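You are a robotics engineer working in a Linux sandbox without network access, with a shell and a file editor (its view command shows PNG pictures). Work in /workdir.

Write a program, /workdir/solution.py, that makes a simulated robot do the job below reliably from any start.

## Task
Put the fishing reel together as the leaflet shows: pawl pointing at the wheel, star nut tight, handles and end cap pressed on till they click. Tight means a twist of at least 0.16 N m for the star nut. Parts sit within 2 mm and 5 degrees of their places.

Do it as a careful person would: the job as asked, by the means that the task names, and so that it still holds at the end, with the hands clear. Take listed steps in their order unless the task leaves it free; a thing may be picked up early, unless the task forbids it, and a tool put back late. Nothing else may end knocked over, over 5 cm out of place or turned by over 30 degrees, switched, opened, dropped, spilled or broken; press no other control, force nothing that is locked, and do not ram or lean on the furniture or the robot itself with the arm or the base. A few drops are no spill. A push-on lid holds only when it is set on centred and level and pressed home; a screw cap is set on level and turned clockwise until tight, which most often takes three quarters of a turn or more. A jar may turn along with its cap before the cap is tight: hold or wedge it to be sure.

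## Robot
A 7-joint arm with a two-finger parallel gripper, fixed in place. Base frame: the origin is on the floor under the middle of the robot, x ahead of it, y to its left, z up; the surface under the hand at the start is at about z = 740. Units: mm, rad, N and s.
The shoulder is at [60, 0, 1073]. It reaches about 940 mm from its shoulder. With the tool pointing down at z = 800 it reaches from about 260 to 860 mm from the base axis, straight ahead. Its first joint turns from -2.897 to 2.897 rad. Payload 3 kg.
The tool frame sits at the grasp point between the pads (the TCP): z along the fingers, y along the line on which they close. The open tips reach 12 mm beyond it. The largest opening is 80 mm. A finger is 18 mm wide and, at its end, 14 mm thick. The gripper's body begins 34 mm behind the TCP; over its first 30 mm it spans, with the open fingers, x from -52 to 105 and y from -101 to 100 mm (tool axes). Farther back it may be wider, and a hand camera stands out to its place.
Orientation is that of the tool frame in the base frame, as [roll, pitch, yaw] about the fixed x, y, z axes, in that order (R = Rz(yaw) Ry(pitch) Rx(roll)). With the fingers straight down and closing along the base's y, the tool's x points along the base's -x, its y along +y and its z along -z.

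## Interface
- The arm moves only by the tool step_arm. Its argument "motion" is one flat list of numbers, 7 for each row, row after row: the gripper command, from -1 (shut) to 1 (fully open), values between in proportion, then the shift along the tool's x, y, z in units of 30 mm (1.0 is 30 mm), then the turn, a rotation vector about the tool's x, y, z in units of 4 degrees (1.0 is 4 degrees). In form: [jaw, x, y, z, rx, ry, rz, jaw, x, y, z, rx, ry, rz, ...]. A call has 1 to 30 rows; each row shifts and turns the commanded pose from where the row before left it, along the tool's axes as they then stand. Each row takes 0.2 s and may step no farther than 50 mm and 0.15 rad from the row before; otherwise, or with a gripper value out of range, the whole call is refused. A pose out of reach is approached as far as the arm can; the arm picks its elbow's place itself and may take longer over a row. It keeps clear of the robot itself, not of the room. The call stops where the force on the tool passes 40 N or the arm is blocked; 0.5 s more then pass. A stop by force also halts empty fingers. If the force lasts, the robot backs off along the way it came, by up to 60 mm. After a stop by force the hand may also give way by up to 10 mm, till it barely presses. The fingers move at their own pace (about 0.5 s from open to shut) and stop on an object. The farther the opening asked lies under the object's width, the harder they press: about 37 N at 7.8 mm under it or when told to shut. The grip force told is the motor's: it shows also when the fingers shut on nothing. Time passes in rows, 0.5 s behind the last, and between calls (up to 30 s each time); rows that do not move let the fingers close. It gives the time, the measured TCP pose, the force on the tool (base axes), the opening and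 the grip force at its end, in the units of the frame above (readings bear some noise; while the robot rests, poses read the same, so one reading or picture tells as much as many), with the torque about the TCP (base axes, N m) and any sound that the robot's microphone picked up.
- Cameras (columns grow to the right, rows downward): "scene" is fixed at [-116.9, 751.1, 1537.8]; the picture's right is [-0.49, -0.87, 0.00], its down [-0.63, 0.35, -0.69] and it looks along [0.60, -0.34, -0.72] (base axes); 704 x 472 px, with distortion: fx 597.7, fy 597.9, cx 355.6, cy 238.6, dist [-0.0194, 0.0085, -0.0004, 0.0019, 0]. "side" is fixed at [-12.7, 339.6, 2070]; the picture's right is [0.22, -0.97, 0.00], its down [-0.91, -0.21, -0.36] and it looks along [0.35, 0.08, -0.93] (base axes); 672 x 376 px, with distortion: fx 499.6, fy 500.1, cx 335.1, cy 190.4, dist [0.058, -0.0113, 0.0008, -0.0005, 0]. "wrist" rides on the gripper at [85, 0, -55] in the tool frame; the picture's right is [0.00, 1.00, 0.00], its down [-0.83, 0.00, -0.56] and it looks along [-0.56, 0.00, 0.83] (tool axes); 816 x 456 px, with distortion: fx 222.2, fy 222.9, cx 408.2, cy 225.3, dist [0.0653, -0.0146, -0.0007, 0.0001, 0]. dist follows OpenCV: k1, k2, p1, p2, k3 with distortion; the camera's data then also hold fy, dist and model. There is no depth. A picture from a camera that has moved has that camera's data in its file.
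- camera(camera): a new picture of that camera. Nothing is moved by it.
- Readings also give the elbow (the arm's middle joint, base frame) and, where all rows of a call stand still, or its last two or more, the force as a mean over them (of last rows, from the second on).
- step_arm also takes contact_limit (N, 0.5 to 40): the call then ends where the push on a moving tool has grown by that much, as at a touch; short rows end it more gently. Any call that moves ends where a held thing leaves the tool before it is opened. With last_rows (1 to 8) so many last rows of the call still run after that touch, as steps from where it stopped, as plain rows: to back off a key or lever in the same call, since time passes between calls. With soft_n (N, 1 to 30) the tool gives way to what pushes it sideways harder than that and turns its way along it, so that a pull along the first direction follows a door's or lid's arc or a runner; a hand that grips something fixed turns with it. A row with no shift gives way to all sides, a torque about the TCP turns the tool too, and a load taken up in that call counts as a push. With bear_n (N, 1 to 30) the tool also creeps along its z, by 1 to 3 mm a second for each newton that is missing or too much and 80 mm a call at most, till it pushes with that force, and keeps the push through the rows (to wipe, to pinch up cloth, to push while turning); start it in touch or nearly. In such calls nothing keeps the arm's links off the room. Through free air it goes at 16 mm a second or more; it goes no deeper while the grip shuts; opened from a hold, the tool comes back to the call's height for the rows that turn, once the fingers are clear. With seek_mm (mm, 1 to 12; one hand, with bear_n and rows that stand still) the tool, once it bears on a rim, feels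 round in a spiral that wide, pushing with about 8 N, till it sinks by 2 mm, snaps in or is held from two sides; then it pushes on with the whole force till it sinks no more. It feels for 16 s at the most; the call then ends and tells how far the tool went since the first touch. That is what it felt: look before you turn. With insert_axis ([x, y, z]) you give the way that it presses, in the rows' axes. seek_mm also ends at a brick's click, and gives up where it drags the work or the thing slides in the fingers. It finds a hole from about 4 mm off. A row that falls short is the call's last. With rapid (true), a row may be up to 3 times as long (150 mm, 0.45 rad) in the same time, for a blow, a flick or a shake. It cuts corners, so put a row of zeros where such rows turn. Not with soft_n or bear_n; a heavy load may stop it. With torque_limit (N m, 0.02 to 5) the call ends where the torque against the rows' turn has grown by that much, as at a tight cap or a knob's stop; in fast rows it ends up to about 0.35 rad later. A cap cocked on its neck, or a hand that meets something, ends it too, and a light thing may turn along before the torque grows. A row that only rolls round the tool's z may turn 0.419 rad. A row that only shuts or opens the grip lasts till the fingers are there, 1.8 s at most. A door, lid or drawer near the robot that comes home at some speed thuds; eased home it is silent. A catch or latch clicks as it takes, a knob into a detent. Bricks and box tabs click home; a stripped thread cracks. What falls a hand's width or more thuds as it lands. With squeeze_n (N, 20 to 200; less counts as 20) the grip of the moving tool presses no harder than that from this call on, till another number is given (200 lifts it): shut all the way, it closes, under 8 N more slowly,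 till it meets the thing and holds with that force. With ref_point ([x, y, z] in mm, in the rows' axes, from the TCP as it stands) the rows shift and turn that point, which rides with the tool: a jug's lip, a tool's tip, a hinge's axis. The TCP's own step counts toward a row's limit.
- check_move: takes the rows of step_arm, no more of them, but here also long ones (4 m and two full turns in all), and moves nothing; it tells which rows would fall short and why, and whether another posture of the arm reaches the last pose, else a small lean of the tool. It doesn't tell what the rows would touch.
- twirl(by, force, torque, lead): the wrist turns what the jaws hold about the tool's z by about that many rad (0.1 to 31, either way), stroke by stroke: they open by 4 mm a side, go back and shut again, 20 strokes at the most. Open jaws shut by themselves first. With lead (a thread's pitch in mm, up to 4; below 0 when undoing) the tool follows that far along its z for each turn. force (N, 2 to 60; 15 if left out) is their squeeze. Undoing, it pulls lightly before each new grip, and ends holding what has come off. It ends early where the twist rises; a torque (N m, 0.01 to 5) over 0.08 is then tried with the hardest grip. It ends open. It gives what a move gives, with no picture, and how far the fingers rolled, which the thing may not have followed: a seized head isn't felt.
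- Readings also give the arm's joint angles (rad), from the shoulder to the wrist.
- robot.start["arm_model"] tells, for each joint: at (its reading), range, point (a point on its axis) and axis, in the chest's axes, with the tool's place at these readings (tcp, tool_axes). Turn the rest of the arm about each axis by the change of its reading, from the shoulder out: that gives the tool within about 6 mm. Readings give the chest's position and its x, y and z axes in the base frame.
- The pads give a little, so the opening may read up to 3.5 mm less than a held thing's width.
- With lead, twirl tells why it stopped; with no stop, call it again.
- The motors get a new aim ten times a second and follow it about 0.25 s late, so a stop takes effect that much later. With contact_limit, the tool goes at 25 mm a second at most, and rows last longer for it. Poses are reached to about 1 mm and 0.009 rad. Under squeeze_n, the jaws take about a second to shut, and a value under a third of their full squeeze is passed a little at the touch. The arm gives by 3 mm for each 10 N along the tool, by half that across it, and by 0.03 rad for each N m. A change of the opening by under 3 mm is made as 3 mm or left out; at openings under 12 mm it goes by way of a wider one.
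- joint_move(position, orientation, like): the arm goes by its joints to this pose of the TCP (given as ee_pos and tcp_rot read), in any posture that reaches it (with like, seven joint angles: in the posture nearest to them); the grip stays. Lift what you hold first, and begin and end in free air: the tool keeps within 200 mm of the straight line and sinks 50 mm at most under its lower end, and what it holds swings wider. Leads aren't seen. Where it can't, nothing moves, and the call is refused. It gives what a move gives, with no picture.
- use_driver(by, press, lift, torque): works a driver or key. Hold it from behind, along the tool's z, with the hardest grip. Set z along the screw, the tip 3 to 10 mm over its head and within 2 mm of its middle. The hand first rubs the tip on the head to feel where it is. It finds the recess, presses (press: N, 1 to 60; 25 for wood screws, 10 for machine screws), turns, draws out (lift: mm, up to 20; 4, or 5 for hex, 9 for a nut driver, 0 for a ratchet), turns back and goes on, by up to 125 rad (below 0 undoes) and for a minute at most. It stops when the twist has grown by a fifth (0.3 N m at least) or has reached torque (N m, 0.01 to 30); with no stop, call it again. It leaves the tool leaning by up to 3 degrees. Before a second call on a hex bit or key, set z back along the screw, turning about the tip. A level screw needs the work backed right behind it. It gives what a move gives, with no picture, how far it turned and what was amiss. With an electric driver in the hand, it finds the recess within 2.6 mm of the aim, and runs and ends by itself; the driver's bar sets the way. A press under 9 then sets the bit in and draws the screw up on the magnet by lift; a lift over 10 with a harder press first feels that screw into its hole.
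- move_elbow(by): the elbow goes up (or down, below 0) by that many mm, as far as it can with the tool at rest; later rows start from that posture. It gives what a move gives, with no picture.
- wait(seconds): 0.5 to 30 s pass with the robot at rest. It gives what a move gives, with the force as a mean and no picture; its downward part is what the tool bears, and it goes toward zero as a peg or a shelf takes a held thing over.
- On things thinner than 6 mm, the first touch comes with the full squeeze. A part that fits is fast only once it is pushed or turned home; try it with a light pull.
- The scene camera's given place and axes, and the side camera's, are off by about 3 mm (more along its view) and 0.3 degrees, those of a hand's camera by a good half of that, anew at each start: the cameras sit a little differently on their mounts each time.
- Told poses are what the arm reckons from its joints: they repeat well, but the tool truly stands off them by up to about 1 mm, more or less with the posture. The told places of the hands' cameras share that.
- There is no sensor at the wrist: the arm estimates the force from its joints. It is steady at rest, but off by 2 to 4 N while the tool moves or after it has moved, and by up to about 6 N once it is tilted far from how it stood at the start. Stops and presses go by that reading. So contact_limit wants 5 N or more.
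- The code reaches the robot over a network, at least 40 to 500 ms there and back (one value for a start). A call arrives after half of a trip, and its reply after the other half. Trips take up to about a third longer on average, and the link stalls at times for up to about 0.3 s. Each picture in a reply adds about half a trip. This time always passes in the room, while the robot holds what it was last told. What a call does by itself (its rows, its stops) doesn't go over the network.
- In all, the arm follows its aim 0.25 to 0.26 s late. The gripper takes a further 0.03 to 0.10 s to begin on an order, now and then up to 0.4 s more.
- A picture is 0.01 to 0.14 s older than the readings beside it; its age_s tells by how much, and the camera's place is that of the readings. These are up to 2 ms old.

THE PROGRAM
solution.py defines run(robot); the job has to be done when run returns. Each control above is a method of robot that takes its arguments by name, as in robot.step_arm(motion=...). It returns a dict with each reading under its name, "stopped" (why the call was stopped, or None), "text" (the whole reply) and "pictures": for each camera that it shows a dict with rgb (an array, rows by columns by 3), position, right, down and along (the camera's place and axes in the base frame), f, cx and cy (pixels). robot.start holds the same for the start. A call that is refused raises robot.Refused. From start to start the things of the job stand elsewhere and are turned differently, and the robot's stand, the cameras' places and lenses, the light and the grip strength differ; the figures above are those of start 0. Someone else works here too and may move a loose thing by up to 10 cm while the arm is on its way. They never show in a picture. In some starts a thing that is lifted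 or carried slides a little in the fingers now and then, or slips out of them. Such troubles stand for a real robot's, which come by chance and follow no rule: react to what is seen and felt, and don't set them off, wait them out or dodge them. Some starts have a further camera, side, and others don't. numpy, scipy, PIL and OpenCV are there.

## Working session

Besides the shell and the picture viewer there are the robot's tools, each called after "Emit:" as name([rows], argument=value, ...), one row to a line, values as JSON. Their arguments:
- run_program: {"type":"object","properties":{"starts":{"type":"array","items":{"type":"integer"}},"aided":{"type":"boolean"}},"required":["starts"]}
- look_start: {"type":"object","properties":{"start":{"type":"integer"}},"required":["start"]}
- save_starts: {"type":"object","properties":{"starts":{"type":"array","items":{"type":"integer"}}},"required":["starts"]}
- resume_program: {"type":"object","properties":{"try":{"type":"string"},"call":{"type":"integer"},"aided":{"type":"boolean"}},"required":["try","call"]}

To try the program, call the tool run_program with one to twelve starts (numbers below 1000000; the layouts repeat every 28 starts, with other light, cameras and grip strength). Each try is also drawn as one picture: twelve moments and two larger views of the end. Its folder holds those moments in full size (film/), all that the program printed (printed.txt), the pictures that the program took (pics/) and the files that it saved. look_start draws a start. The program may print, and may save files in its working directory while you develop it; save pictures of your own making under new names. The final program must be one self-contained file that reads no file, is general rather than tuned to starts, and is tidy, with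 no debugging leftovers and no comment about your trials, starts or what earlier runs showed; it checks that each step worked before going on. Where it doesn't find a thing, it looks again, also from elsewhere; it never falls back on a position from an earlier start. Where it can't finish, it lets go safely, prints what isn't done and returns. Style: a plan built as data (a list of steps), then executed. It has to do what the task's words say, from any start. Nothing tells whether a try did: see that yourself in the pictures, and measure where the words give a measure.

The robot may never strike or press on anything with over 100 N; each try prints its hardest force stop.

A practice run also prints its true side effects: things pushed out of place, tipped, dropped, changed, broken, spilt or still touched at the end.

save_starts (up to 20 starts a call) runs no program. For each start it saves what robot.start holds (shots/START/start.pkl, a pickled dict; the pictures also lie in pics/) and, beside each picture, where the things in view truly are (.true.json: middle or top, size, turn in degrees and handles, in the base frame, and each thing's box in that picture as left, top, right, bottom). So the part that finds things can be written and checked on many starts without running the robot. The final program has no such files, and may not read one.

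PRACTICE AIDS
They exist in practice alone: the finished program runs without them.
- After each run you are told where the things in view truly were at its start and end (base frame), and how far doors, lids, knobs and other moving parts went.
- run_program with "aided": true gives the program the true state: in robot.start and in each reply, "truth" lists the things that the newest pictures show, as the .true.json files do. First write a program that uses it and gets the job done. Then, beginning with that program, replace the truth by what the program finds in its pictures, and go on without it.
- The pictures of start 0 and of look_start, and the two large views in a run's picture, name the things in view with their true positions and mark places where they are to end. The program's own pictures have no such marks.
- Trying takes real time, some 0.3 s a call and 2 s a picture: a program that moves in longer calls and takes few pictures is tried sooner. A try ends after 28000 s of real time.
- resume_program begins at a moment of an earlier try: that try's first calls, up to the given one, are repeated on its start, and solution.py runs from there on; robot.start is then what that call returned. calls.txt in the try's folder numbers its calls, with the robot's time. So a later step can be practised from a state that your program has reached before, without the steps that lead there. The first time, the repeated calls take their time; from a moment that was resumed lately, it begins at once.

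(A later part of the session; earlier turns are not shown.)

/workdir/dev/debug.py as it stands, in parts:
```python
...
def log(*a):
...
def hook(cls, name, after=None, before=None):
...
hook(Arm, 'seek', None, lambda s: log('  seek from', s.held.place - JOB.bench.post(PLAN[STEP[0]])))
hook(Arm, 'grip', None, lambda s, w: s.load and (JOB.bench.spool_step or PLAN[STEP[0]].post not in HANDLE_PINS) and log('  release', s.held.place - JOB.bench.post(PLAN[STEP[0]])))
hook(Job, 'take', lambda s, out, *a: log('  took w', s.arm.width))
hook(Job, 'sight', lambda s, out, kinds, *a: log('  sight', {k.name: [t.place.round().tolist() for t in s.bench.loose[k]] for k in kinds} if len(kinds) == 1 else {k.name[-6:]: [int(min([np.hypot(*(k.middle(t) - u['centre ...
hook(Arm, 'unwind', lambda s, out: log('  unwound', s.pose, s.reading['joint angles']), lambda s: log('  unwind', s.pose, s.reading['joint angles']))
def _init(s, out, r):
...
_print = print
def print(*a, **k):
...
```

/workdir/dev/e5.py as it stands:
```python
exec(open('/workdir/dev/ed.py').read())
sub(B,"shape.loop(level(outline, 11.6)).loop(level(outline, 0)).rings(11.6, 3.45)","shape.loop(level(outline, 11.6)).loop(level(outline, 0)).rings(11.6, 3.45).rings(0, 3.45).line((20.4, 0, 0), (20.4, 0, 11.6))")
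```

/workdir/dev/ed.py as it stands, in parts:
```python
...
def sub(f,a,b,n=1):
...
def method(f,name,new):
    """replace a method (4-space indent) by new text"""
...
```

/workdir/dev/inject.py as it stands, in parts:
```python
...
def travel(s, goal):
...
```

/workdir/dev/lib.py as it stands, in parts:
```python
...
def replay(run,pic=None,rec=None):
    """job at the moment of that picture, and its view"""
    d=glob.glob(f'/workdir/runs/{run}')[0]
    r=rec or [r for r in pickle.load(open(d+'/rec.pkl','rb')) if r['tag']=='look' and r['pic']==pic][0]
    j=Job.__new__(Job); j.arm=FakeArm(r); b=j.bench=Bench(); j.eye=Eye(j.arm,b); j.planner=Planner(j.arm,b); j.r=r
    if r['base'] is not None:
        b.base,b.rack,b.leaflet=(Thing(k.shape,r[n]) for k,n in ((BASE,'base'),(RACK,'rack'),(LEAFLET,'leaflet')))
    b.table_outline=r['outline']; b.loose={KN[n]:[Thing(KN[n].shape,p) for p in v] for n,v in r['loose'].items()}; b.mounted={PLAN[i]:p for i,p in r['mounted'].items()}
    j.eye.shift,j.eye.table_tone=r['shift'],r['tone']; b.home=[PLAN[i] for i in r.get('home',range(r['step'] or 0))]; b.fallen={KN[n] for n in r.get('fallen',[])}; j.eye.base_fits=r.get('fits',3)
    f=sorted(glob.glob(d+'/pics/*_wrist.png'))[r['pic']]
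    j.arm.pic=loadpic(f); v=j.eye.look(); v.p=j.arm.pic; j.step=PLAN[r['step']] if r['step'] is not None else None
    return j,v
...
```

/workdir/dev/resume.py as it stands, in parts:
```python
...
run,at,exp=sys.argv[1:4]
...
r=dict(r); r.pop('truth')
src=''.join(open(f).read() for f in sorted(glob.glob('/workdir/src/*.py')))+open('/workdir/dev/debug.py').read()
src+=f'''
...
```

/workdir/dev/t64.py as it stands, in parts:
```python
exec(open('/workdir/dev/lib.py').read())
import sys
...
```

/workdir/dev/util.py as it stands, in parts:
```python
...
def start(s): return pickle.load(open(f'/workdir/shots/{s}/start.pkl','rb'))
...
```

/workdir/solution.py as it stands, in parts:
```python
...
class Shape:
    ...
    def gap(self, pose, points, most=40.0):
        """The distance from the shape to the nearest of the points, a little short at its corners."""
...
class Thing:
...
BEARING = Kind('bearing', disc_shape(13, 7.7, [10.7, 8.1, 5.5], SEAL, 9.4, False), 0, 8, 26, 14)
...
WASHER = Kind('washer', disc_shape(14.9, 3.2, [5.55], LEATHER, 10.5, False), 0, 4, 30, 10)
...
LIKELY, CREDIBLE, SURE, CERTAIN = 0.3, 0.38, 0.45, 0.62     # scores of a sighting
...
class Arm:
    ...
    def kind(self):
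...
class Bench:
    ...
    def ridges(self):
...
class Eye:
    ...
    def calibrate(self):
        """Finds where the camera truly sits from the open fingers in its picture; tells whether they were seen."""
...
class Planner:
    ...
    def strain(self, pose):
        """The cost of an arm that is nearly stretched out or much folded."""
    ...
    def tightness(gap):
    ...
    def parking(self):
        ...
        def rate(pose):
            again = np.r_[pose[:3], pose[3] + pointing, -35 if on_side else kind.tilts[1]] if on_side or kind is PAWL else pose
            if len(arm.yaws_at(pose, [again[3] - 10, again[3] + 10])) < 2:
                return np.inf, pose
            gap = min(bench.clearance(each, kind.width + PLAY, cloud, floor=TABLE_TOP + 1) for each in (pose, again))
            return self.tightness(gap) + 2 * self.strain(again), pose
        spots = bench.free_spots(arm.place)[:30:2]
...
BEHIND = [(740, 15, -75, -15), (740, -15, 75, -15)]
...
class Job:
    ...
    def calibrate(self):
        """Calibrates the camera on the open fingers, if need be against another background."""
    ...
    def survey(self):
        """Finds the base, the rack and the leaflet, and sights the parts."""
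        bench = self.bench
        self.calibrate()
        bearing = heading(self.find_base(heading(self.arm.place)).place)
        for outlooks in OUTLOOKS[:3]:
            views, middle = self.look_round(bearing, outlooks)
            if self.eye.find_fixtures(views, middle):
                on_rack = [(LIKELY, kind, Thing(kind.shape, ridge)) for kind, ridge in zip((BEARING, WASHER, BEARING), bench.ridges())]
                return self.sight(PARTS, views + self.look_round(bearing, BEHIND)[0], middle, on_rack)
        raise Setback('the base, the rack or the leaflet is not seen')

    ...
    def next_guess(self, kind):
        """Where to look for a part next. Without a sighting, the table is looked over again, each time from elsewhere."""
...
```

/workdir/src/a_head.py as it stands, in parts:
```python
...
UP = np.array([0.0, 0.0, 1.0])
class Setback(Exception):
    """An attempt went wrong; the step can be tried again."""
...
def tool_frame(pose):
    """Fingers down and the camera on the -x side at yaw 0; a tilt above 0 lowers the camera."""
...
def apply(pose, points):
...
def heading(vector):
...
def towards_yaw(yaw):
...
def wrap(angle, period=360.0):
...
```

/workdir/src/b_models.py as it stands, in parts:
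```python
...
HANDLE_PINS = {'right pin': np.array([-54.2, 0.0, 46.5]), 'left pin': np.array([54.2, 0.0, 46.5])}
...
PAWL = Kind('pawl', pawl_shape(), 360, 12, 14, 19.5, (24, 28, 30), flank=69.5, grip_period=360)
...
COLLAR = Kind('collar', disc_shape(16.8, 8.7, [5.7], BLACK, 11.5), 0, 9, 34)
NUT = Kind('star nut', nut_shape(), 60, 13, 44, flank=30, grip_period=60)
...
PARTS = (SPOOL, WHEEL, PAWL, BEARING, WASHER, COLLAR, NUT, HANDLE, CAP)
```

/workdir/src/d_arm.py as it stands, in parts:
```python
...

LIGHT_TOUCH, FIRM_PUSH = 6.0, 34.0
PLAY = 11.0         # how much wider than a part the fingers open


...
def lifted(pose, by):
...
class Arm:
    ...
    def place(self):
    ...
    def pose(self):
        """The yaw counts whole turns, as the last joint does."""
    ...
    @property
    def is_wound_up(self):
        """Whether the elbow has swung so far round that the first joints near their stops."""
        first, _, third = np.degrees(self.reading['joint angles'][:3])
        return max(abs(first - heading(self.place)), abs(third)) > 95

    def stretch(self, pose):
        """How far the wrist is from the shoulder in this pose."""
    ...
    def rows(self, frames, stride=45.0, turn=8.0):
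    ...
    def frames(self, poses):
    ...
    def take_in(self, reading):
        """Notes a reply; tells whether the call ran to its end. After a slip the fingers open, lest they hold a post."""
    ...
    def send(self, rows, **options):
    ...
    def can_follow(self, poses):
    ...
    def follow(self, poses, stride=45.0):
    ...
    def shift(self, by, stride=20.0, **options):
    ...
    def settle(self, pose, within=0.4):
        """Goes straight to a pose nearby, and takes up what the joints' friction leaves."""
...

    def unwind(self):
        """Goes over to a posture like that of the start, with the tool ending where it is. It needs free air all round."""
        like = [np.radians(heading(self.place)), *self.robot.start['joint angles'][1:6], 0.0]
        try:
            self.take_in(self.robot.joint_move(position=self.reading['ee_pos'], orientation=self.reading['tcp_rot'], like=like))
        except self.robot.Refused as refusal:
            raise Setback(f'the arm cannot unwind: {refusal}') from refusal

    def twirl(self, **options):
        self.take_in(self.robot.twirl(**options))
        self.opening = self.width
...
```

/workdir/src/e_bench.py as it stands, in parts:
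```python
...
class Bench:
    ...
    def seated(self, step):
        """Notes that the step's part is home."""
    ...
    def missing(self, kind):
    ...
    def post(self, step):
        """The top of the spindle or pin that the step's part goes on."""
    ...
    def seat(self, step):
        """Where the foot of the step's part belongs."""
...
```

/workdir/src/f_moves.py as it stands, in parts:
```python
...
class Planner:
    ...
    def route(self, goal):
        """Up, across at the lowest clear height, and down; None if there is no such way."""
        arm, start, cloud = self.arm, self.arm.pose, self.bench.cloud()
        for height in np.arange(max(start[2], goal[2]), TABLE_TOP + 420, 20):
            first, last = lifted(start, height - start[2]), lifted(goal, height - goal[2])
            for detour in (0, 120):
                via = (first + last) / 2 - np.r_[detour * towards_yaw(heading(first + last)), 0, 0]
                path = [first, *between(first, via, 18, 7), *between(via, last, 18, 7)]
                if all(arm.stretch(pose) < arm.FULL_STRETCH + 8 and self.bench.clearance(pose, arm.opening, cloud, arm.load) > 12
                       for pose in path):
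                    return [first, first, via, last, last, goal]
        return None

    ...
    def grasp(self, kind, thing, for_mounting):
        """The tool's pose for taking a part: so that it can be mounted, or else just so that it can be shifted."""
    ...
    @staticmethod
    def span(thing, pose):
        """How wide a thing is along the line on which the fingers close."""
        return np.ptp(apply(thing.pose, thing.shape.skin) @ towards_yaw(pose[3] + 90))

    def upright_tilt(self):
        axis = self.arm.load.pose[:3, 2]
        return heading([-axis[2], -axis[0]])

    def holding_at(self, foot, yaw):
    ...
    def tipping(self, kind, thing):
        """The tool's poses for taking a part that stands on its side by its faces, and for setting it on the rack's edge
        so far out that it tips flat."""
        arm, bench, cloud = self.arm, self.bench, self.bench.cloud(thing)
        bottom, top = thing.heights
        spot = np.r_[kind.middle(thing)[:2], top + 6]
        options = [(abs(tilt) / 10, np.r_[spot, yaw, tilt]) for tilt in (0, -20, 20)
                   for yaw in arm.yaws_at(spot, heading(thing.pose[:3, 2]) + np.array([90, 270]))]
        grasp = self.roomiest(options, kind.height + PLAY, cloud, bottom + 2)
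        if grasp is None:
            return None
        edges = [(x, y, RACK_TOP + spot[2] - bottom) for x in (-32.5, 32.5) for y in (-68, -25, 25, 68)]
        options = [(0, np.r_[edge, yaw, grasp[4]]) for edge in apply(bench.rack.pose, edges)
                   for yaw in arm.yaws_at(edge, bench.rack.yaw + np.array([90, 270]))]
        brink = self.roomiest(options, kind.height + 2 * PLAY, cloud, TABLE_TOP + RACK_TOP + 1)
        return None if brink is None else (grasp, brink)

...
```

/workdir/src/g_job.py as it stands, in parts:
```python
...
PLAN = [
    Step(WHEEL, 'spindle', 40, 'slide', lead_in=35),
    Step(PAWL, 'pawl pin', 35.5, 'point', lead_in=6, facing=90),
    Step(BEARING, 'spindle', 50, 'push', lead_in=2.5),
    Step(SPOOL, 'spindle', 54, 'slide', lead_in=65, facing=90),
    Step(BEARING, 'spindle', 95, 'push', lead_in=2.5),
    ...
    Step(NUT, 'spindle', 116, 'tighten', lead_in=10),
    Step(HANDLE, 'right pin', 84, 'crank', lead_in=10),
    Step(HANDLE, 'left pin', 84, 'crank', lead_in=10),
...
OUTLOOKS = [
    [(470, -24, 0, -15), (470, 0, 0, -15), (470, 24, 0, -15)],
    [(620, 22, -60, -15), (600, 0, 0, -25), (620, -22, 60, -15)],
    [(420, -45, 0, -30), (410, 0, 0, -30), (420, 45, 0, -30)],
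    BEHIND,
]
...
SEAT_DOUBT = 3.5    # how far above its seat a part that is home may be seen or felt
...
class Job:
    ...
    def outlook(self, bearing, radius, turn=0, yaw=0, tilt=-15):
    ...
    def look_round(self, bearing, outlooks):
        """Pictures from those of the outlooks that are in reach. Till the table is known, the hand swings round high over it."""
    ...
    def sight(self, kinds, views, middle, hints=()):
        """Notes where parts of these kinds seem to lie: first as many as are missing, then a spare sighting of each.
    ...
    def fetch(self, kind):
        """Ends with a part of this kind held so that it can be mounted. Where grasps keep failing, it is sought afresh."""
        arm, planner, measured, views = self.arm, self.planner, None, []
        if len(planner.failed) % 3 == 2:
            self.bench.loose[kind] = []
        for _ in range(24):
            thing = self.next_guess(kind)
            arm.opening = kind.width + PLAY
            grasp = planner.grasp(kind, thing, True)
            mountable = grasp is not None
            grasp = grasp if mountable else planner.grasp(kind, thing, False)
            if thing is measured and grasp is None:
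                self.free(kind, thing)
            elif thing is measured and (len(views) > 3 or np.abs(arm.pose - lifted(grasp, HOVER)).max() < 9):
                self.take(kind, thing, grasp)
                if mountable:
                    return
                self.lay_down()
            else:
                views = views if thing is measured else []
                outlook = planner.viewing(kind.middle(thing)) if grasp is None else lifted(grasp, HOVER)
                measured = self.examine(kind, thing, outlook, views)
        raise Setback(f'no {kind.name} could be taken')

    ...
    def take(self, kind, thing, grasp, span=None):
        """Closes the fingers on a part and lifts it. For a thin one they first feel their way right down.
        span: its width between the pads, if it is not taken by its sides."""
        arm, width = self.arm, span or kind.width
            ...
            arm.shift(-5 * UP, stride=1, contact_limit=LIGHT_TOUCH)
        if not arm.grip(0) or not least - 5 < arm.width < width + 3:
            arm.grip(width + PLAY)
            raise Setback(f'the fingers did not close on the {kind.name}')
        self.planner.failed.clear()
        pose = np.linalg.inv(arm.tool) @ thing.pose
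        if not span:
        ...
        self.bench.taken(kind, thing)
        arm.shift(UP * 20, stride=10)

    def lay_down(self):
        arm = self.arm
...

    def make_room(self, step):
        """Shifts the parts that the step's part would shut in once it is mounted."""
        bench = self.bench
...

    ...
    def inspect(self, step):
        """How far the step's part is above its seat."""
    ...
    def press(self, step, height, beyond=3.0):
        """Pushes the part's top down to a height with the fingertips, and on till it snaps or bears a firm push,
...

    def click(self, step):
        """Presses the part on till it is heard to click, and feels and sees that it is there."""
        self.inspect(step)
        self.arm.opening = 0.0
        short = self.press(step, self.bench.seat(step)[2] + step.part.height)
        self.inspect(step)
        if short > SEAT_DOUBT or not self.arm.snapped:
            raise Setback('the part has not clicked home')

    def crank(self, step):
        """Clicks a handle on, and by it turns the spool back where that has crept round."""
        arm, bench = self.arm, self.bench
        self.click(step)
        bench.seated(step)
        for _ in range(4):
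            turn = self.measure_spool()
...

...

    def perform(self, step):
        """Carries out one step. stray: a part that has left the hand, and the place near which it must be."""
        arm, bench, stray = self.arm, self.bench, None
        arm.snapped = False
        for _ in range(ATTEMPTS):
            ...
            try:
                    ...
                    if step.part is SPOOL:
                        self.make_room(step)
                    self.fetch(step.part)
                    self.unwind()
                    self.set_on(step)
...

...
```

View /workdir/viz/a.png

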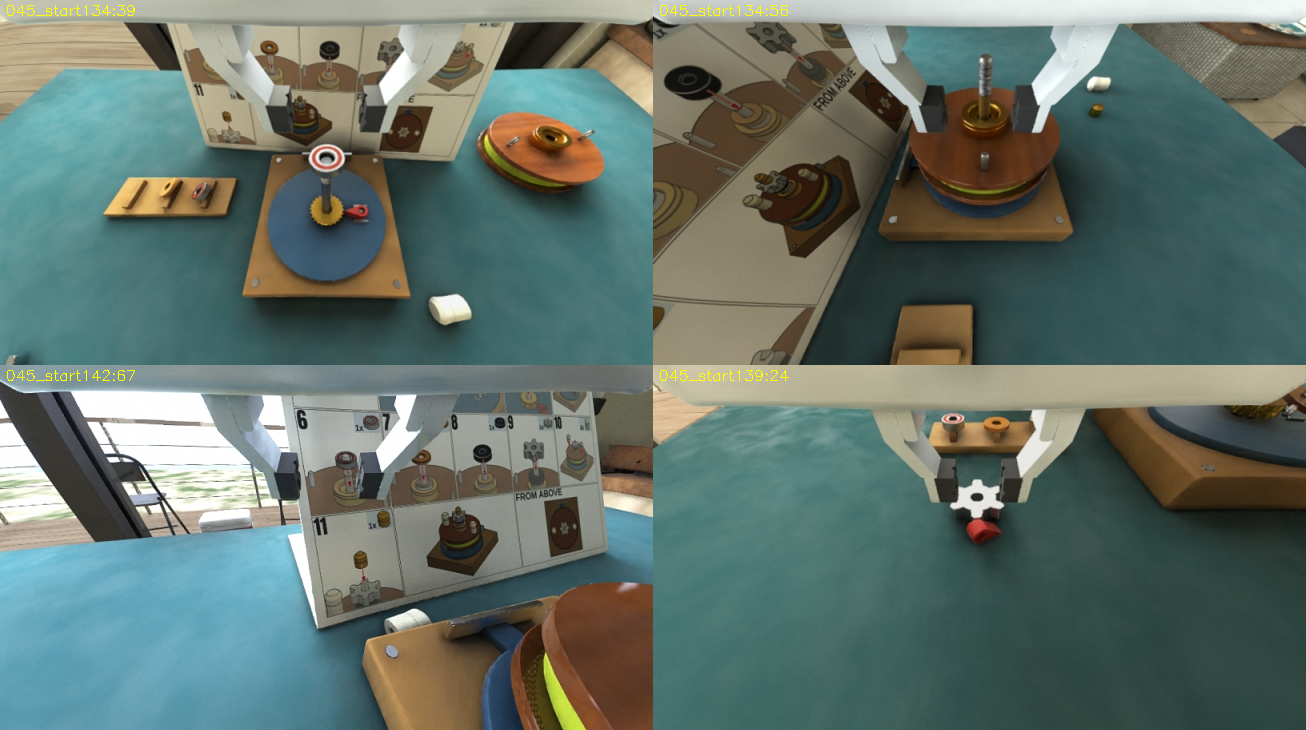

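```bash
cd /workdir && ls runs/045_start134/pics | grep png | wc -l; ls runs/045_start134/pics | grep png | sed -n '1,8p;36,44p;100,104p' | tr '\n' ' '; ls runs/045_start134/pics | grep png | tail -3; export OMP_NUM_THREADS=1; cat > dev/t65.py <<'E'
exec(open('/workdir/dev/lib.py').read())
for pic in (11,17,22,23,24):
    j,v=replay('045_start139',pic)
    print(pic,{k.name:[t.place.round().tolist() for t in v] for k,v in j.bench.loose.items() if k in (NUT,PAWL,COLLAR)},[(t['name'][-6:],t['centre']) for t in j.r['truth'] if 'nut' in t['name']])
E
python dev/t65.py
```

```text
254
000_scene.png 000_side.png 000_wrist.png 002_wrist.png 005_wrist.png 009_wrist.png 013_wrist.png 016_wrist.png 107_wrist.png 1080_wrist.png 1089_wrist.png 111_wrist.png 121_wrist.png 129_wrist.png 132_wrist.png 153_wrist.png 156_wrist.png 401_wrist.png 404_wrist.png 407_wrist.png 410_wrist.png 414_wrist.png 989_wrist.png
990_wrist.png
999_wrist.png
11 {'pawl': [[502.0, 74.0, 740.0]], 'collar': [[436.0, 177.0, 740.0]], 'star nut': [[645.0, 119.0, 739.0]]} [('ar nut', [646.0, 119.0, 746.0])]
17 {'pawl': [[702.0, 164.0, 753.0]], 'collar': [[436.0, 177.0, 740.0]], 'star nut': [[645.0, 119.0, 739.0]]} [('ar nut', [646.0, 119.0, 746.0])]
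22 {'pawl': [[696.0, 164.0, 740.0]], 'collar': [[436.0, 177.0, 740.0]], 'star nut': [[645.0, 119.0, 739.0]]} [('ar nut', [619.0, 211.0, 746.0])]
23 {'pawl': [[605.0, 227.0, 763.0]], 'collar': [[436.0, 177.0, 740.0]], 'star nut': [[645.0, 119.0, 739.0]]} [('ar nut', [620.0, 211.0, 746.0])]
24 {'pawl': [[583.0, 206.0, 747.0]], 'collar': [[436.0, 177.0, 740.0]], 'star nut': [[645.0, 119.0, 739.0]]} [('ar nut', [620.0, 211.0, 746.0])]
```

```bash
cd /workdir && export OMP_NUM_THREADS=1; cp -r src dev/src_045; sed -i "s#f=sorted(glob.glob(d+'/pics/\*_wrist.png'))\[r\['pic'\]\]#f=sorted(glob.glob(d+'/pics/*_wrist.png'),key=lambda f:int(f.split('/')[-1].split('_')[0]))[r['pic']]#" dev/lib.py; grep -c "key=lambda f:int" dev/lib.py
cat > dev/exp.py <<'E'
def experiment(j):
    a=j.arm; g=np.array([691.9,162.4,754,0,0]); a.opening=35
    j.planner.travel(lifted(g,55)); a.follow([lifted(g,22)],stride=20); a.shift(g[:3]-a.place,stride=5,contact_limit=10); a.settle(g,within=.8)
    a.opening=0
    r=a.send(a.rows([a.tool]),squeeze_n=20); _print(r,a.reading['text'][:700]); 
    r=a.send(a.rows([a.tool]),squeeze_n=200); _print(r,a.reading['text'][:700]); 
E
python dev/resume.py 045_start139 17 dev/exp.py; sed -n '84,92p' runs/045_start139/calls.txt | cut -c1-150
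```

```text
1
call 84
84 148.3 s camera
85 150.6 s check_move
86 152.5 s step_arm
87 153.8 s step_arm
88 155.5 s step_arm
89 156.8 s step_arm
90 157.9 s step_arm
91 158.3 s check_move
92 161.5 s step_arm
```

Emit:
resume_program(try="045_start139", call=84, aided=true)

```text
start 139: the program ran to its end; ended at 158 s after 6 calls; force stops 0; side effects: rl pawl is still touched; picture: runs/046_start139/film.png
truly, at the start (base frame, mm): toothed click wheel middle [645.0, 200.0, 745.0], turned 18.0 degrees; ball bearing middle [740.0, 240.0, 759.0], turned -90.0 degrees; wooden spool middle [747.0, -220.0, 763.0], turned 58.0 degrees; ball bearing middle [740.0, 140.0, 759.0], turned -90.0 degrees; leather drag washer middle [740.0, 190.0, 757.0], turned -90.0 degrees; black drag collar middle [437.0, 178.0, 744.0], turned 38.0 degrees; red pawl middle [506.0, 68.0, 746.0], turned 111.0 degrees; star nut middle [646.0, 119.0, 746.0], turned 0.0 degrees; brass end cap middle [574.0, -88.0, 749.0], turned -52.0 degrees; cream handle middle [561.0, -232.0, 751.0], turned 12.0 degrees; cream handle middle [493.0, -254.0, 751.0], turned -177.0 degrees
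truly, at the end (base frame, mm): toothed click wheel middle [700.0, -30.0, 785.0], turned -13.0 degrees; ball bearing middle [740.0, 240.0, 759.0], turned -90.0 degrees; wooden spool middle [747.0, -220.0, 763.0], turned 58.0 degrees; ball bearing middle [740.0, 140.0, 759.0], turned -90.0 degrees; leather drag washer middle [740.0, 190.0, 757.0], turned -90.0 degrees; black drag collar middle [437.0, 178.0, 744.0], turned 38.0 degrees; red pawl middle [699.0, 160.0, 747.0], turned 88.0 degrees; star nut middle [646.0, 119.0, 746.0], turned 0.0 degrees; brass end cap middle [574.0, -88.0, 749.0], turned -52.0 degrees; cream handle middle [561.0, -232.0, 751.0], turned 12.0 degrees; reel leaflet middle [964.0, -13.0, 873.0], turned -90.0 degrees
True clock: 156.3
ee_pos: [692.5, 162.8, 757.1]
tcp_rot: [-3.138, 0.004, 3.137]
contact_force: [-2.1, 0.9, 5.6]
mean force: [-2.37, 0.93, 3.56]
wrist_torque: [-0.17, -0.26, -0.08]
gripper_width: 19.1
grip_force: 18.1
joint angles: [0.695, 0.874, -0.471, 1.733, 0.583, 0.675, -0.093]
elbow: [307.1, 156.1, 1219.0]
joints allow a turn about the tool's z of: [2.443, -4.363]
chest position: [-0.3, 0.1, 1073.1]
chest axes: [[1.0, 0.0, 0.0002], [0.0, 1.0, 0.0], [-0.0002, 0.0, 1.0]]
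True clock: 157.8
ee_pos: [692.8, 162.9, 760.2]
tcp_rot: [-3.138, 0.005, 3.14]
contact_force: [-3.7, -0.2, 11.4]
mean force: [-3.82, 0.43, 10.32]
wrist_torque: [-0.25, -0.15, -0.09]
gripper_width: 16.1
grip_force: 39.5
joint angles: [0.695, 0.869, -0.473, 1.735, 0.579, 0.679, -0.094]
elbow: [306.1, 155.8, 1221.0]
joints allow a turn about the tool's z of: [2.443, -4.363]
chest position: [-0.4, -0.0, 1073.1]
chest axes: [[1.0, 0.0, 0.0003], [0.0, 1.0, 0.0001], [-0.0003, -0.0001, 1.0]]
clock 157.8 real 6 cpu 0
```

```bash
cd /workdir && export OMP_NUM_THREADS=1; cat > /tmp/e.py <<'E'
exec(open('/workdir/dev/ed.py').read())
# A: gentle closing, wedges, tipping
method(D,'grip','''
    def grip(self, opening, squeeze=FULL_SQUEEZE):
        self.opening, self.load = min(opening, 80.0), None
        done = self.send(self.rows([self.tool]), squeeze_n=squeeze)
        self.gripped = self.width
        return done

    def shut(self):
        """Closes the fingers, gently at first; tells whether they did so without riding up on something."""
        height = self.place[2]
        return all(self.grip(0, squeeze) and self.place[2] < height + 2.5 for squeeze in (GENTLE_SQUEEZE, FULL_SQUEEZE))
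''')
sub(D,"LIGHT_TOUCH, FIRM_PUSH = 6.0, 34.0\n","LIGHT_TOUCH, FIRM_PUSH = 6.0, 34.0\nGENTLE_SQUEEZE, FULL_SQUEEZE = 20.0, 200.0\n")
sub(G,"if not arm.grip(0) or not least - 5","if not arm.shut() or not least - 5")
sub(G,"            arm.grip(0)\n","            arm.shut()\n",0)
sub(G,"        self.planner.failed.clear()\n","")
sub(G,"        arm.shift(UP * 20, stride=10)\n","        arm.shift(UP * 20, stride=10)\n        self.planner.failed.clear()\n")
method(F,'span','''
    def span(thing, pose):
        """How wide a thing is along the line on which the fingers close; infinite where they would meet a slope."""
        points, (bottom, top) = apply(thing.pose, thing.shape.skin), thing.heights
        across = points @ towards_yaw(pose[3] + 90)
        steep = np.ptp(across[points[:, 2] > min(bottom + 4.5, (bottom + top) / 2)]) > np.ptp(across) - 2
        return np.ptp(across) if steep else np.inf
''')
sub(F,"""        options = [(abs(tilt) / 10, np.r_[spot, yaw, tilt]) for tilt in (0, -20, 20)
""","""        options = [(abs(tilt) / 10 + rise, np.r_[spot + UP * rise, yaw, tilt]) for tilt in (0, -20, 20) for rise in (0, 2)
""")
sub(F,"RACK_TOP + spot[2] - bottom)","RACK_TOP + grasp[2] - bottom)")
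# C: wrist
method(D,'is_wound_up','''
    def is_wound_up(self):
        """Whether the elbow has swung far round, or the wrist has turned over, so that joints near their stops."""
        first, _, third, _, fifth, *_ = np.degrees(self.reading['joint angles'])
        return max(abs(first - heading(self.place)), abs(third), abs(fifth) - 15) > 95
''')
sub(F,'''        """Up, across at the lowest clear height, and down; None if there is no such way."""
''','''        """Up, across at the lowest clear height, and down; None if there is no such way.
        In a wide turn the tool stands upright, since in line with the forearm it may turn the wrist over."""
''')
sub(F,"""                path = [first,""","""                via[4] -= np.clip(abs(goal[3] - start[3]) / 2 - 5, 0, max(via[4], 0))
                path = [first,""")
open('/workdir/dev/exp.py','w').write('''
def experiment(j):
    a=j.arm; b=heading(a.place); _print(a.pose,a.is_wound_up)
    for up in (0,30,60):
      for yaw in (a.pose[3],b):
        o=[]
        for tilt in (0,20,40,60,80):
            g=np.r_[lifted(j.outlook(b,450),80)[:3],yaw,tilt]
            o.append(int(a.can_follow([lifted(a.pose,up),g])))
        _print(up,round(yaw),o)
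    _print(a.robot.check_move(motion=np.ravel(a.rows(a.frames([lifted(a.pose,200)]),20)).tolist())['text'][:600])
''')
E
python /tmp/e.py; python dev/resume.py 045_start132 19 dev/exp.py; sed -n '84,88p' runs/045_start132/calls.txt
```

```text
call 86
84 118.0 s check_move
85 119.9 s step_arm
86 120.0 s camera
87 120.8 s check_move
88 120.9 s check_move
```

Emit:
resume_program(try="045_start132", call=86, aided=false)

```text
start 132: the program ran to its end; ended at 124 s after 31 calls; force stops 0; side effects: none; picture: runs/047_start132/film.png
truly, at the start (base frame, mm): toothed click wheel middle [329.0, 514.0, 745.0], turned 25.0 degrees; ball bearing middle [389.0, 728.0, 759.0], turned -45.0 degrees; wooden spool middle [726.0, 417.0, 763.0], turned 48.0 degrees; ball bearing middle [460.0, 658.0, 759.0], turned -45.0 degrees; leather drag washer middle [424.0, 693.0, 757.0], turned -45.0 degrees; black drag collar middle [489.0, 708.0, 744.0], turned -26.0 degrees; red pawl middle [358.0, 420.0, 746.0], turned -59.0 degrees; star nut middle [175.0, 629.0, 746.0], turned 175.0 degrees; brass end cap middle [427.0, 370.0, 749.0], turned -158.0 degrees; cream handle middle [537.0, 342.0, 751.0], turned -161.0 degrees; cream handle middle [575.0, 271.0, 751.0], turned -68.0 degrees
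truly, at the end (base frame, mm): toothed click wheel middle [551.0, 509.0, 785.0], turned 15.0 degrees; ball bearing middle [389.0, 728.0, 759.0], turned -45.0 degrees; wooden spool middle [726.0, 417.0, 763.0], turned 48.0 degrees; ball bearing middle [460.0, 658.0, 759.0], turned -45.0 degrees; leather drag washer middle [424.0, 693.0, 757.0], turned -45.0 degrees; black drag collar middle [489.0, 708.0, 744.0], turned -26.0 degrees; red pawl middle [322.0, 506.0, 746.0], turned -61.0 degrees; star nut middle [175.0, 629.0, 746.0], turned 175.0 degrees; brass end cap middle [427.0, 370.0, 749.0], turned -158.0 degrees; cream handle middle [537.0, 342.0, 751.0], turned -161.0 degrees; cream handle middle [575.0, 271.0, 751.0], turned -68.0 degrees
[323.2 499.  813.5 119.7  28.3] True
0 120 [0, 0, 0, 0, 1]
0 57 [0, 0, 0, 1, 1]
30 120 [0, 0, 0, 0, 0]
30 57 [0, 0, 0, 0, 0]
60 120 [0, 0, 0, 0, 0]
60 57 [0, 0, 0, 0, 0]
would fall short: row 1, 3, 5, 7, 8, 9, 10, 11 (row 1: joint 5, 6 at its end (1 is at the shoulder); short by 19.0 mm and 0.017 rad; another posture of the arm reaches the last pose)
clock 0 real 4 cpu 0
```

```bash
cd /workdir && export OMP_NUM_THREADS=1; cat > /tmp/e.py <<'E'
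exec(open('/workdir/dev/ed.py').read())
method(D,'unwind','''
    def unwind(self, pose):
        """Goes to a pose in a posture like that of the start. It needs free air all round."""
        like = [np.radians(heading(pose)), *self.robot.start['joint angles'][1:6], 0.0]
        orientation = Rotation.from_matrix(tool_frame(pose)[:3, :3]).as_euler('xyz')
        try:
            self.take_in(self.robot.joint_move(position=pose[:3].tolist(), orientation=orientation.tolist(), like=like))
        except self.robot.Refused as refusal:
            raise Setback(f'the arm cannot unwind: {refusal}') from refusal
''')
method(G,'unwind','''
    def unwind(self):
        """Restores the arm's posture high over the table. A wrist that has turned over gets there only pointing outward."""
        arm = self.arm
        if arm.is_wound_up:
            aloft = lifted(self.outlook(heading(arm.place), 450, tilt=0), 80)
            route, outward = self.planner.route(aloft), np.r_[aloft[:3], arm.pose[3] + wrap(aloft[3] - arm.pose[3]), 75]
            arm.follow(route if route and arm.can_follow(route) else [outward])
            arm.unwind(aloft)
''')
sub('/workdir/dev/debug.py',"hook(Arm, 'unwind', lambda s, out: log('  unwound', s.pose, s.reading['joint angles']), lambda s: log(","hook(Arm, 'unwind', lambda s, out, *a: log('  unwound', s.pose, s.reading['joint angles']), lambda s, *a: log(")
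open('/workdir/dev/exp.py','w').write('''
def experiment(j):
    j.perform(PLAN[1]); _print('done',np.degrees(j.arm.reading['joint angles']))
''')
E
python /tmp/e.py; python dev/resume.py 045_start132 19 dev/exp.py
```

```text
call 86
```

Emit:
resume_program(try="045_start132", call=86, aided=false)

```text
start 132: the program ran to its end; ended at 142 s after 10 calls; force stops 0; side effects: none; picture: runs/048_start132/film.png
truly, at the start (base frame, mm): toothed click wheel middle [329.0, 514.0, 745.0], turned 25.0 degrees; ball bearing middle [389.0, 728.0, 759.0], turned -45.0 degrees; wooden spool middle [726.0, 417.0, 763.0], turned 48.0 degrees; ball bearing middle [460.0, 658.0, 759.0], turned -45.0 degrees; leather drag washer middle [424.0, 693.0, 757.0], turned -45.0 degrees; black drag collar middle [489.0, 708.0, 744.0], turned -26.0 degrees; red pawl middle [358.0, 420.0, 746.0], turned -59.0 degrees; star nut middle [175.0, 629.0, 746.0], turned 175.0 degrees; brass end cap middle [427.0, 370.0, 749.0], turned -158.0 degrees; cream handle middle [537.0, 342.0, 751.0], turned -161.0 degrees; cream handle middle [575.0, 271.0, 751.0], turned -68.0 degrees
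truly, at the end (base frame, mm): toothed click wheel middle [551.0, 509.0, 785.0], turned 15.0 degrees; ball bearing middle [389.0, 728.0, 759.0], turned -45.0 degrees; wooden spool middle [726.0, 417.0, 763.0], turned 48.0 degrees; ball bearing middle [460.0, 658.0, 759.0], turned -45.0 degrees; leather drag washer middle [424.0, 693.0, 757.0], turned -45.0 degrees; black drag collar middle [489.0, 708.0, 744.0], turned -26.0 degrees; red pawl middle [322.0, 506.0, 746.0], turned -61.0 degrees; star nut middle [175.0, 629.0, 746.0], turned 175.0 degrees; cream handle middle [575.0, 271.0, 751.0], turned -68.0 degrees
9, in perform
    self.fetch(step.part)
    ~~~~~~~~~~^^^^^^^^^^^
  File "solution.py", line 1494, in fetch
    self.take(kind, thing, grasp)
    ~~~~~~~~~^^^^^^^^^^^^^^^^^^^^
  File "solution.py", line 1907, in new
    out = old(self, *a, **k)
  File "solution.py", line 1566, in take
    if not arm.shut() or not least - 5 < arm.width < width + 3:
           ~~~~~~~~^^
  File "solution.py", line 816, in shut
    return all(self.grip(0, squeeze) and self.place[2] < height + 2.5 for squeeze in (GENTLE_SQUEEZE, FULL_SQUEEZE))
  File "solution.py", line 816, in <genexpr>
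    return all(self.grip(0, squeeze) and self.place[2] < height + 2.5 for squeeze in (GENTLE_SQUEEZE, FULL_SQUEEZE))
               ~~~~~~~~~^^^^^^^^^^^^
  File "solution.py", line 1906, in new
    if before: before(self, *a)
               ~~~~~~^^^^^^^^^^
TypeError: <lambda>() takes 2 positional arguments but 3 were given

clock 141.5 real 12 cpu 1
```

```bash
cd /workdir && cut -c1-170 runs/048_start132/log.txt | grep -v "load prior"
```

```text
  0 p0 0s STEP 1 pawl on the pawl pin
  1 p0 0s   check: would fall short: row 1, 2, 3, 4, 5, 6, 7, 8 (row 1: joint 5, 6 at its end (1 is at the shoulder); short by 297.0 mm and 0.035 rad; another posture of 
  2 p0 123s   unwind [ 248.1  381.  1111.8   56.9   74.4] [-1.141, 1.159, 2.133, 2.916, -2.41, 0.775, 1.702]
  3 p0 131s   unwound [ 245.1  378.2 1110.1   57.2   -0.1] [1.005, -0.415, 0.098, 2.396, 0.047, 1.161, 0.079]
  4 p0 131s   plan grasp [325.2 499.8 759.4 119.6  28.1] (True,)
  6 p1 136s   measure pawl 1 0.86 [321.8 505.7 746. ] lean 0
  7 p1 136s   plan grasp [325.1 500.1 759.5 119.6  28. ] (True,)
```

```bash
cd /workdir && export OMP_NUM_THREADS=1; cat > /tmp/e.py <<'E'
exec(open('/workdir/dev/ed.py').read())
sub('/workdir/dev/debug.py',"hook(Arm, 'grip', None, lambda s, w:","hook(Arm, 'grip', None, lambda s, *w:")
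method(G,'click','''
    def click(self, step):
        """Presses the part on till it is heard to click, and feels and sees that it is there."""
        self.inspect(step)
        self.arm.opening = 0.0
        short = self.press(step, self.bench.seat(step)[2] + step.part.height)
        self.inspect(step)
        if short > SEAT_DOUBT or not self.arm.snapped:
            raise Setback('the part has not clicked home')
        self.bench.seated(step)
        self.crank([other for other in self.bench.home if other.post in HANDLE_PINS][-1])
''')
sub(G,'''        """Clicks a handle on, and by it turns the spool back where that has crept round."""
        arm, bench = self.arm, self.bench
        self.click(step)
        bench.seated(step)
''','''        """Turns the spool back by the step's handle, where it has crept round."""
        arm, bench = self.arm, self.bench
''')
sub(G,"84, 'crank', lead_in","84, 'click', lead_in",0)
sub(G,'''    def make_room(self, step):
''','''    def check_beneath(self, step):
        """Before the step's part covers them, goes over the parts that a falling thing may have turned."""
        bench = self.bench
        if step.part in bench.fallen:
            self.fetch(step.part)
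            self.lay_down()
        for earlier in PLAN[:PLAN.index(step)]:
            if bench.fallen and earlier.facing is not None:
                self.perform(earlier, stray=(earlier.part, bench.post(earlier)))

    def make_room(self, step):
''')
sub(G,'''    def perform(self, step):
        """Carries out one step. stray: a part that has left the hand, and the place near which it must be."""
        arm, bench, stray = self.arm, self.bench, None
''','''    def perform(self, step, stray=None):
        """Carries out one step. stray: a part that has left the hand, and the place near which it must be."""
        arm, bench = self.arm, self.bench
''')
sub(G,'''                        self.make_room(step)
''','''                        self.make_room(step)
                        self.check_beneath(step)
''')
sub(G,'''Where grasps keep failing, it is sought afresh."""
        arm, planner, measured, views = self.arm, self.planner, None, []
        if len(planner.failed) % 3 == 2:
            self.bench.loose[kind] = []
''','''Where grasps keep failing, all parts are sought afresh."""
        arm, planner, measured, views = self.arm, self.planner, None, []
        if len(planner.failed) % 3 == 2:
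            self.sight([other for other in PARTS if self.bench.missing(other)], *self.look_round(heading(self.bench.base.place), OUTLOOKS[0]))
''')
E
python /tmp/e.py; grep -n "def sight" -A14 src/g_job.py | head -20; grep -n "on_rack" src/g_job.py
```

```text
116:    def sight(self, kinds, views, middle, hints=()):
117-        """Notes where parts of these kinds seem to lie: first as many as are missing, then a spare sighting of each.
118-        Every sighting is checked from close by before it is used."""
119-        bench, chart = self.bench, self.eye.chart(views, middle, 600)
120-        sightings = [(score, kind, thing) for kind in kinds for score, thing in chart.find(kind, 4) if bench.is_free(kind, thing)]
121-        for kind in kinds:
122-            bench.loose[kind] = []
123-        for spare, (score, kind, thing) in itertools.product((0, 1), sorted([*sightings, *hints], key=lambda sighting: -sighting[0])):
124-            taken = any(old.shape.gap(old.pose, kind.middle(thing)[None]) < 4 for other in kinds for old in bench.loose[other])
125-            if not taken and len(bench.loose[kind]) < bench.missing(kind) + spare * (score > SURE or len(kinds) == 1):
126-                bench.loose[kind].append(thing)
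127-
128-    def next_guess(self, kind):
129-        """Where to look for a part next. Without a sighting, the table is looked over again, each time from elsewhere."""
130-        bench = self.bench
112:                on_rack = [(LIKELY, kind, Thing(kind.shape, ridge)) for kind, ridge in zip((BEARING, WASHER, BEARING), bench.ridges())]
113:                return self.sight(PARTS, views + self.look_round(bearing, BEHIND)[0], middle, on_rack)
```

```bash
cd /workdir && export OMP_NUM_THREADS=1; cat > /tmp/e.py <<'E'
exec(open('/workdir/dev/ed.py').read())
sub(G,'''                on_rack = [(LIKELY, kind, Thing(kind.shape, ridge)) for kind, ridge in zip((BEARING, WASHER, BEARING), bench.ridges())]
                return self.sight(PARTS, views + self.look_round(bearing, BEHIND)[0], middle, on_rack)
''','''                return self.sight_all(views, middle)
''')
sub(G,'''        bench = self.bench
        self.calibrate()
''','''        self.calibrate()
''')
sub(G,'''    def sight(self, kinds''','''    def sight_all(self, views, middle):
        """Sights all the parts that are still missing, in these views and from behind. Some are likely to be on the rack."""
        bench = self.bench
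        kinds = [kind for kind in PARTS if bench.missing(kind)]
        on_rack = [(LIKELY, kind, Thing(kind.shape, ridge)) for kind, ridge in zip((BEARING, WASHER, BEARING), bench.ridges()) if kind in kinds]
        self.sight(kinds, views + self.look_round(heading(bench.base.place), BEHIND)[0], middle, on_rack)

    def sight(self, kinds''')
sub(G,"self.sight([other for other in PARTS if self.bench.missing(other)], *self.look_round(","self.sight_all(*self.look_round(")
sub(G,"        if step.part in bench.fallen:\n            self.fetch","        if step.part in bench.fallen and np.linalg.norm(self.next_guess(step.part).place - bench.base.place) < 170:\n            self.fetch")
sub(F,"            return self.tightness(gap) + 2 * self.strain(again), pose","            gap = kind.shape.gap(tool_frame(pose) @ arm.load.pose, cloud, gap)\n            return self.tightness(gap) + 2 * self.strain(again), pose")
E
python /tmp/e.py; dev/build.sh dev/debug.py; cat dev/build.sh; python -c "
import ast;ast.parse(open('/workdir/solution.py').read())"
```

```text
1966 solution.py
#!/bin/bash
cd /workdir; cat src/*.py "$@" > solution.py; python3 -m py_compile solution.py && wc -l solution.py
```

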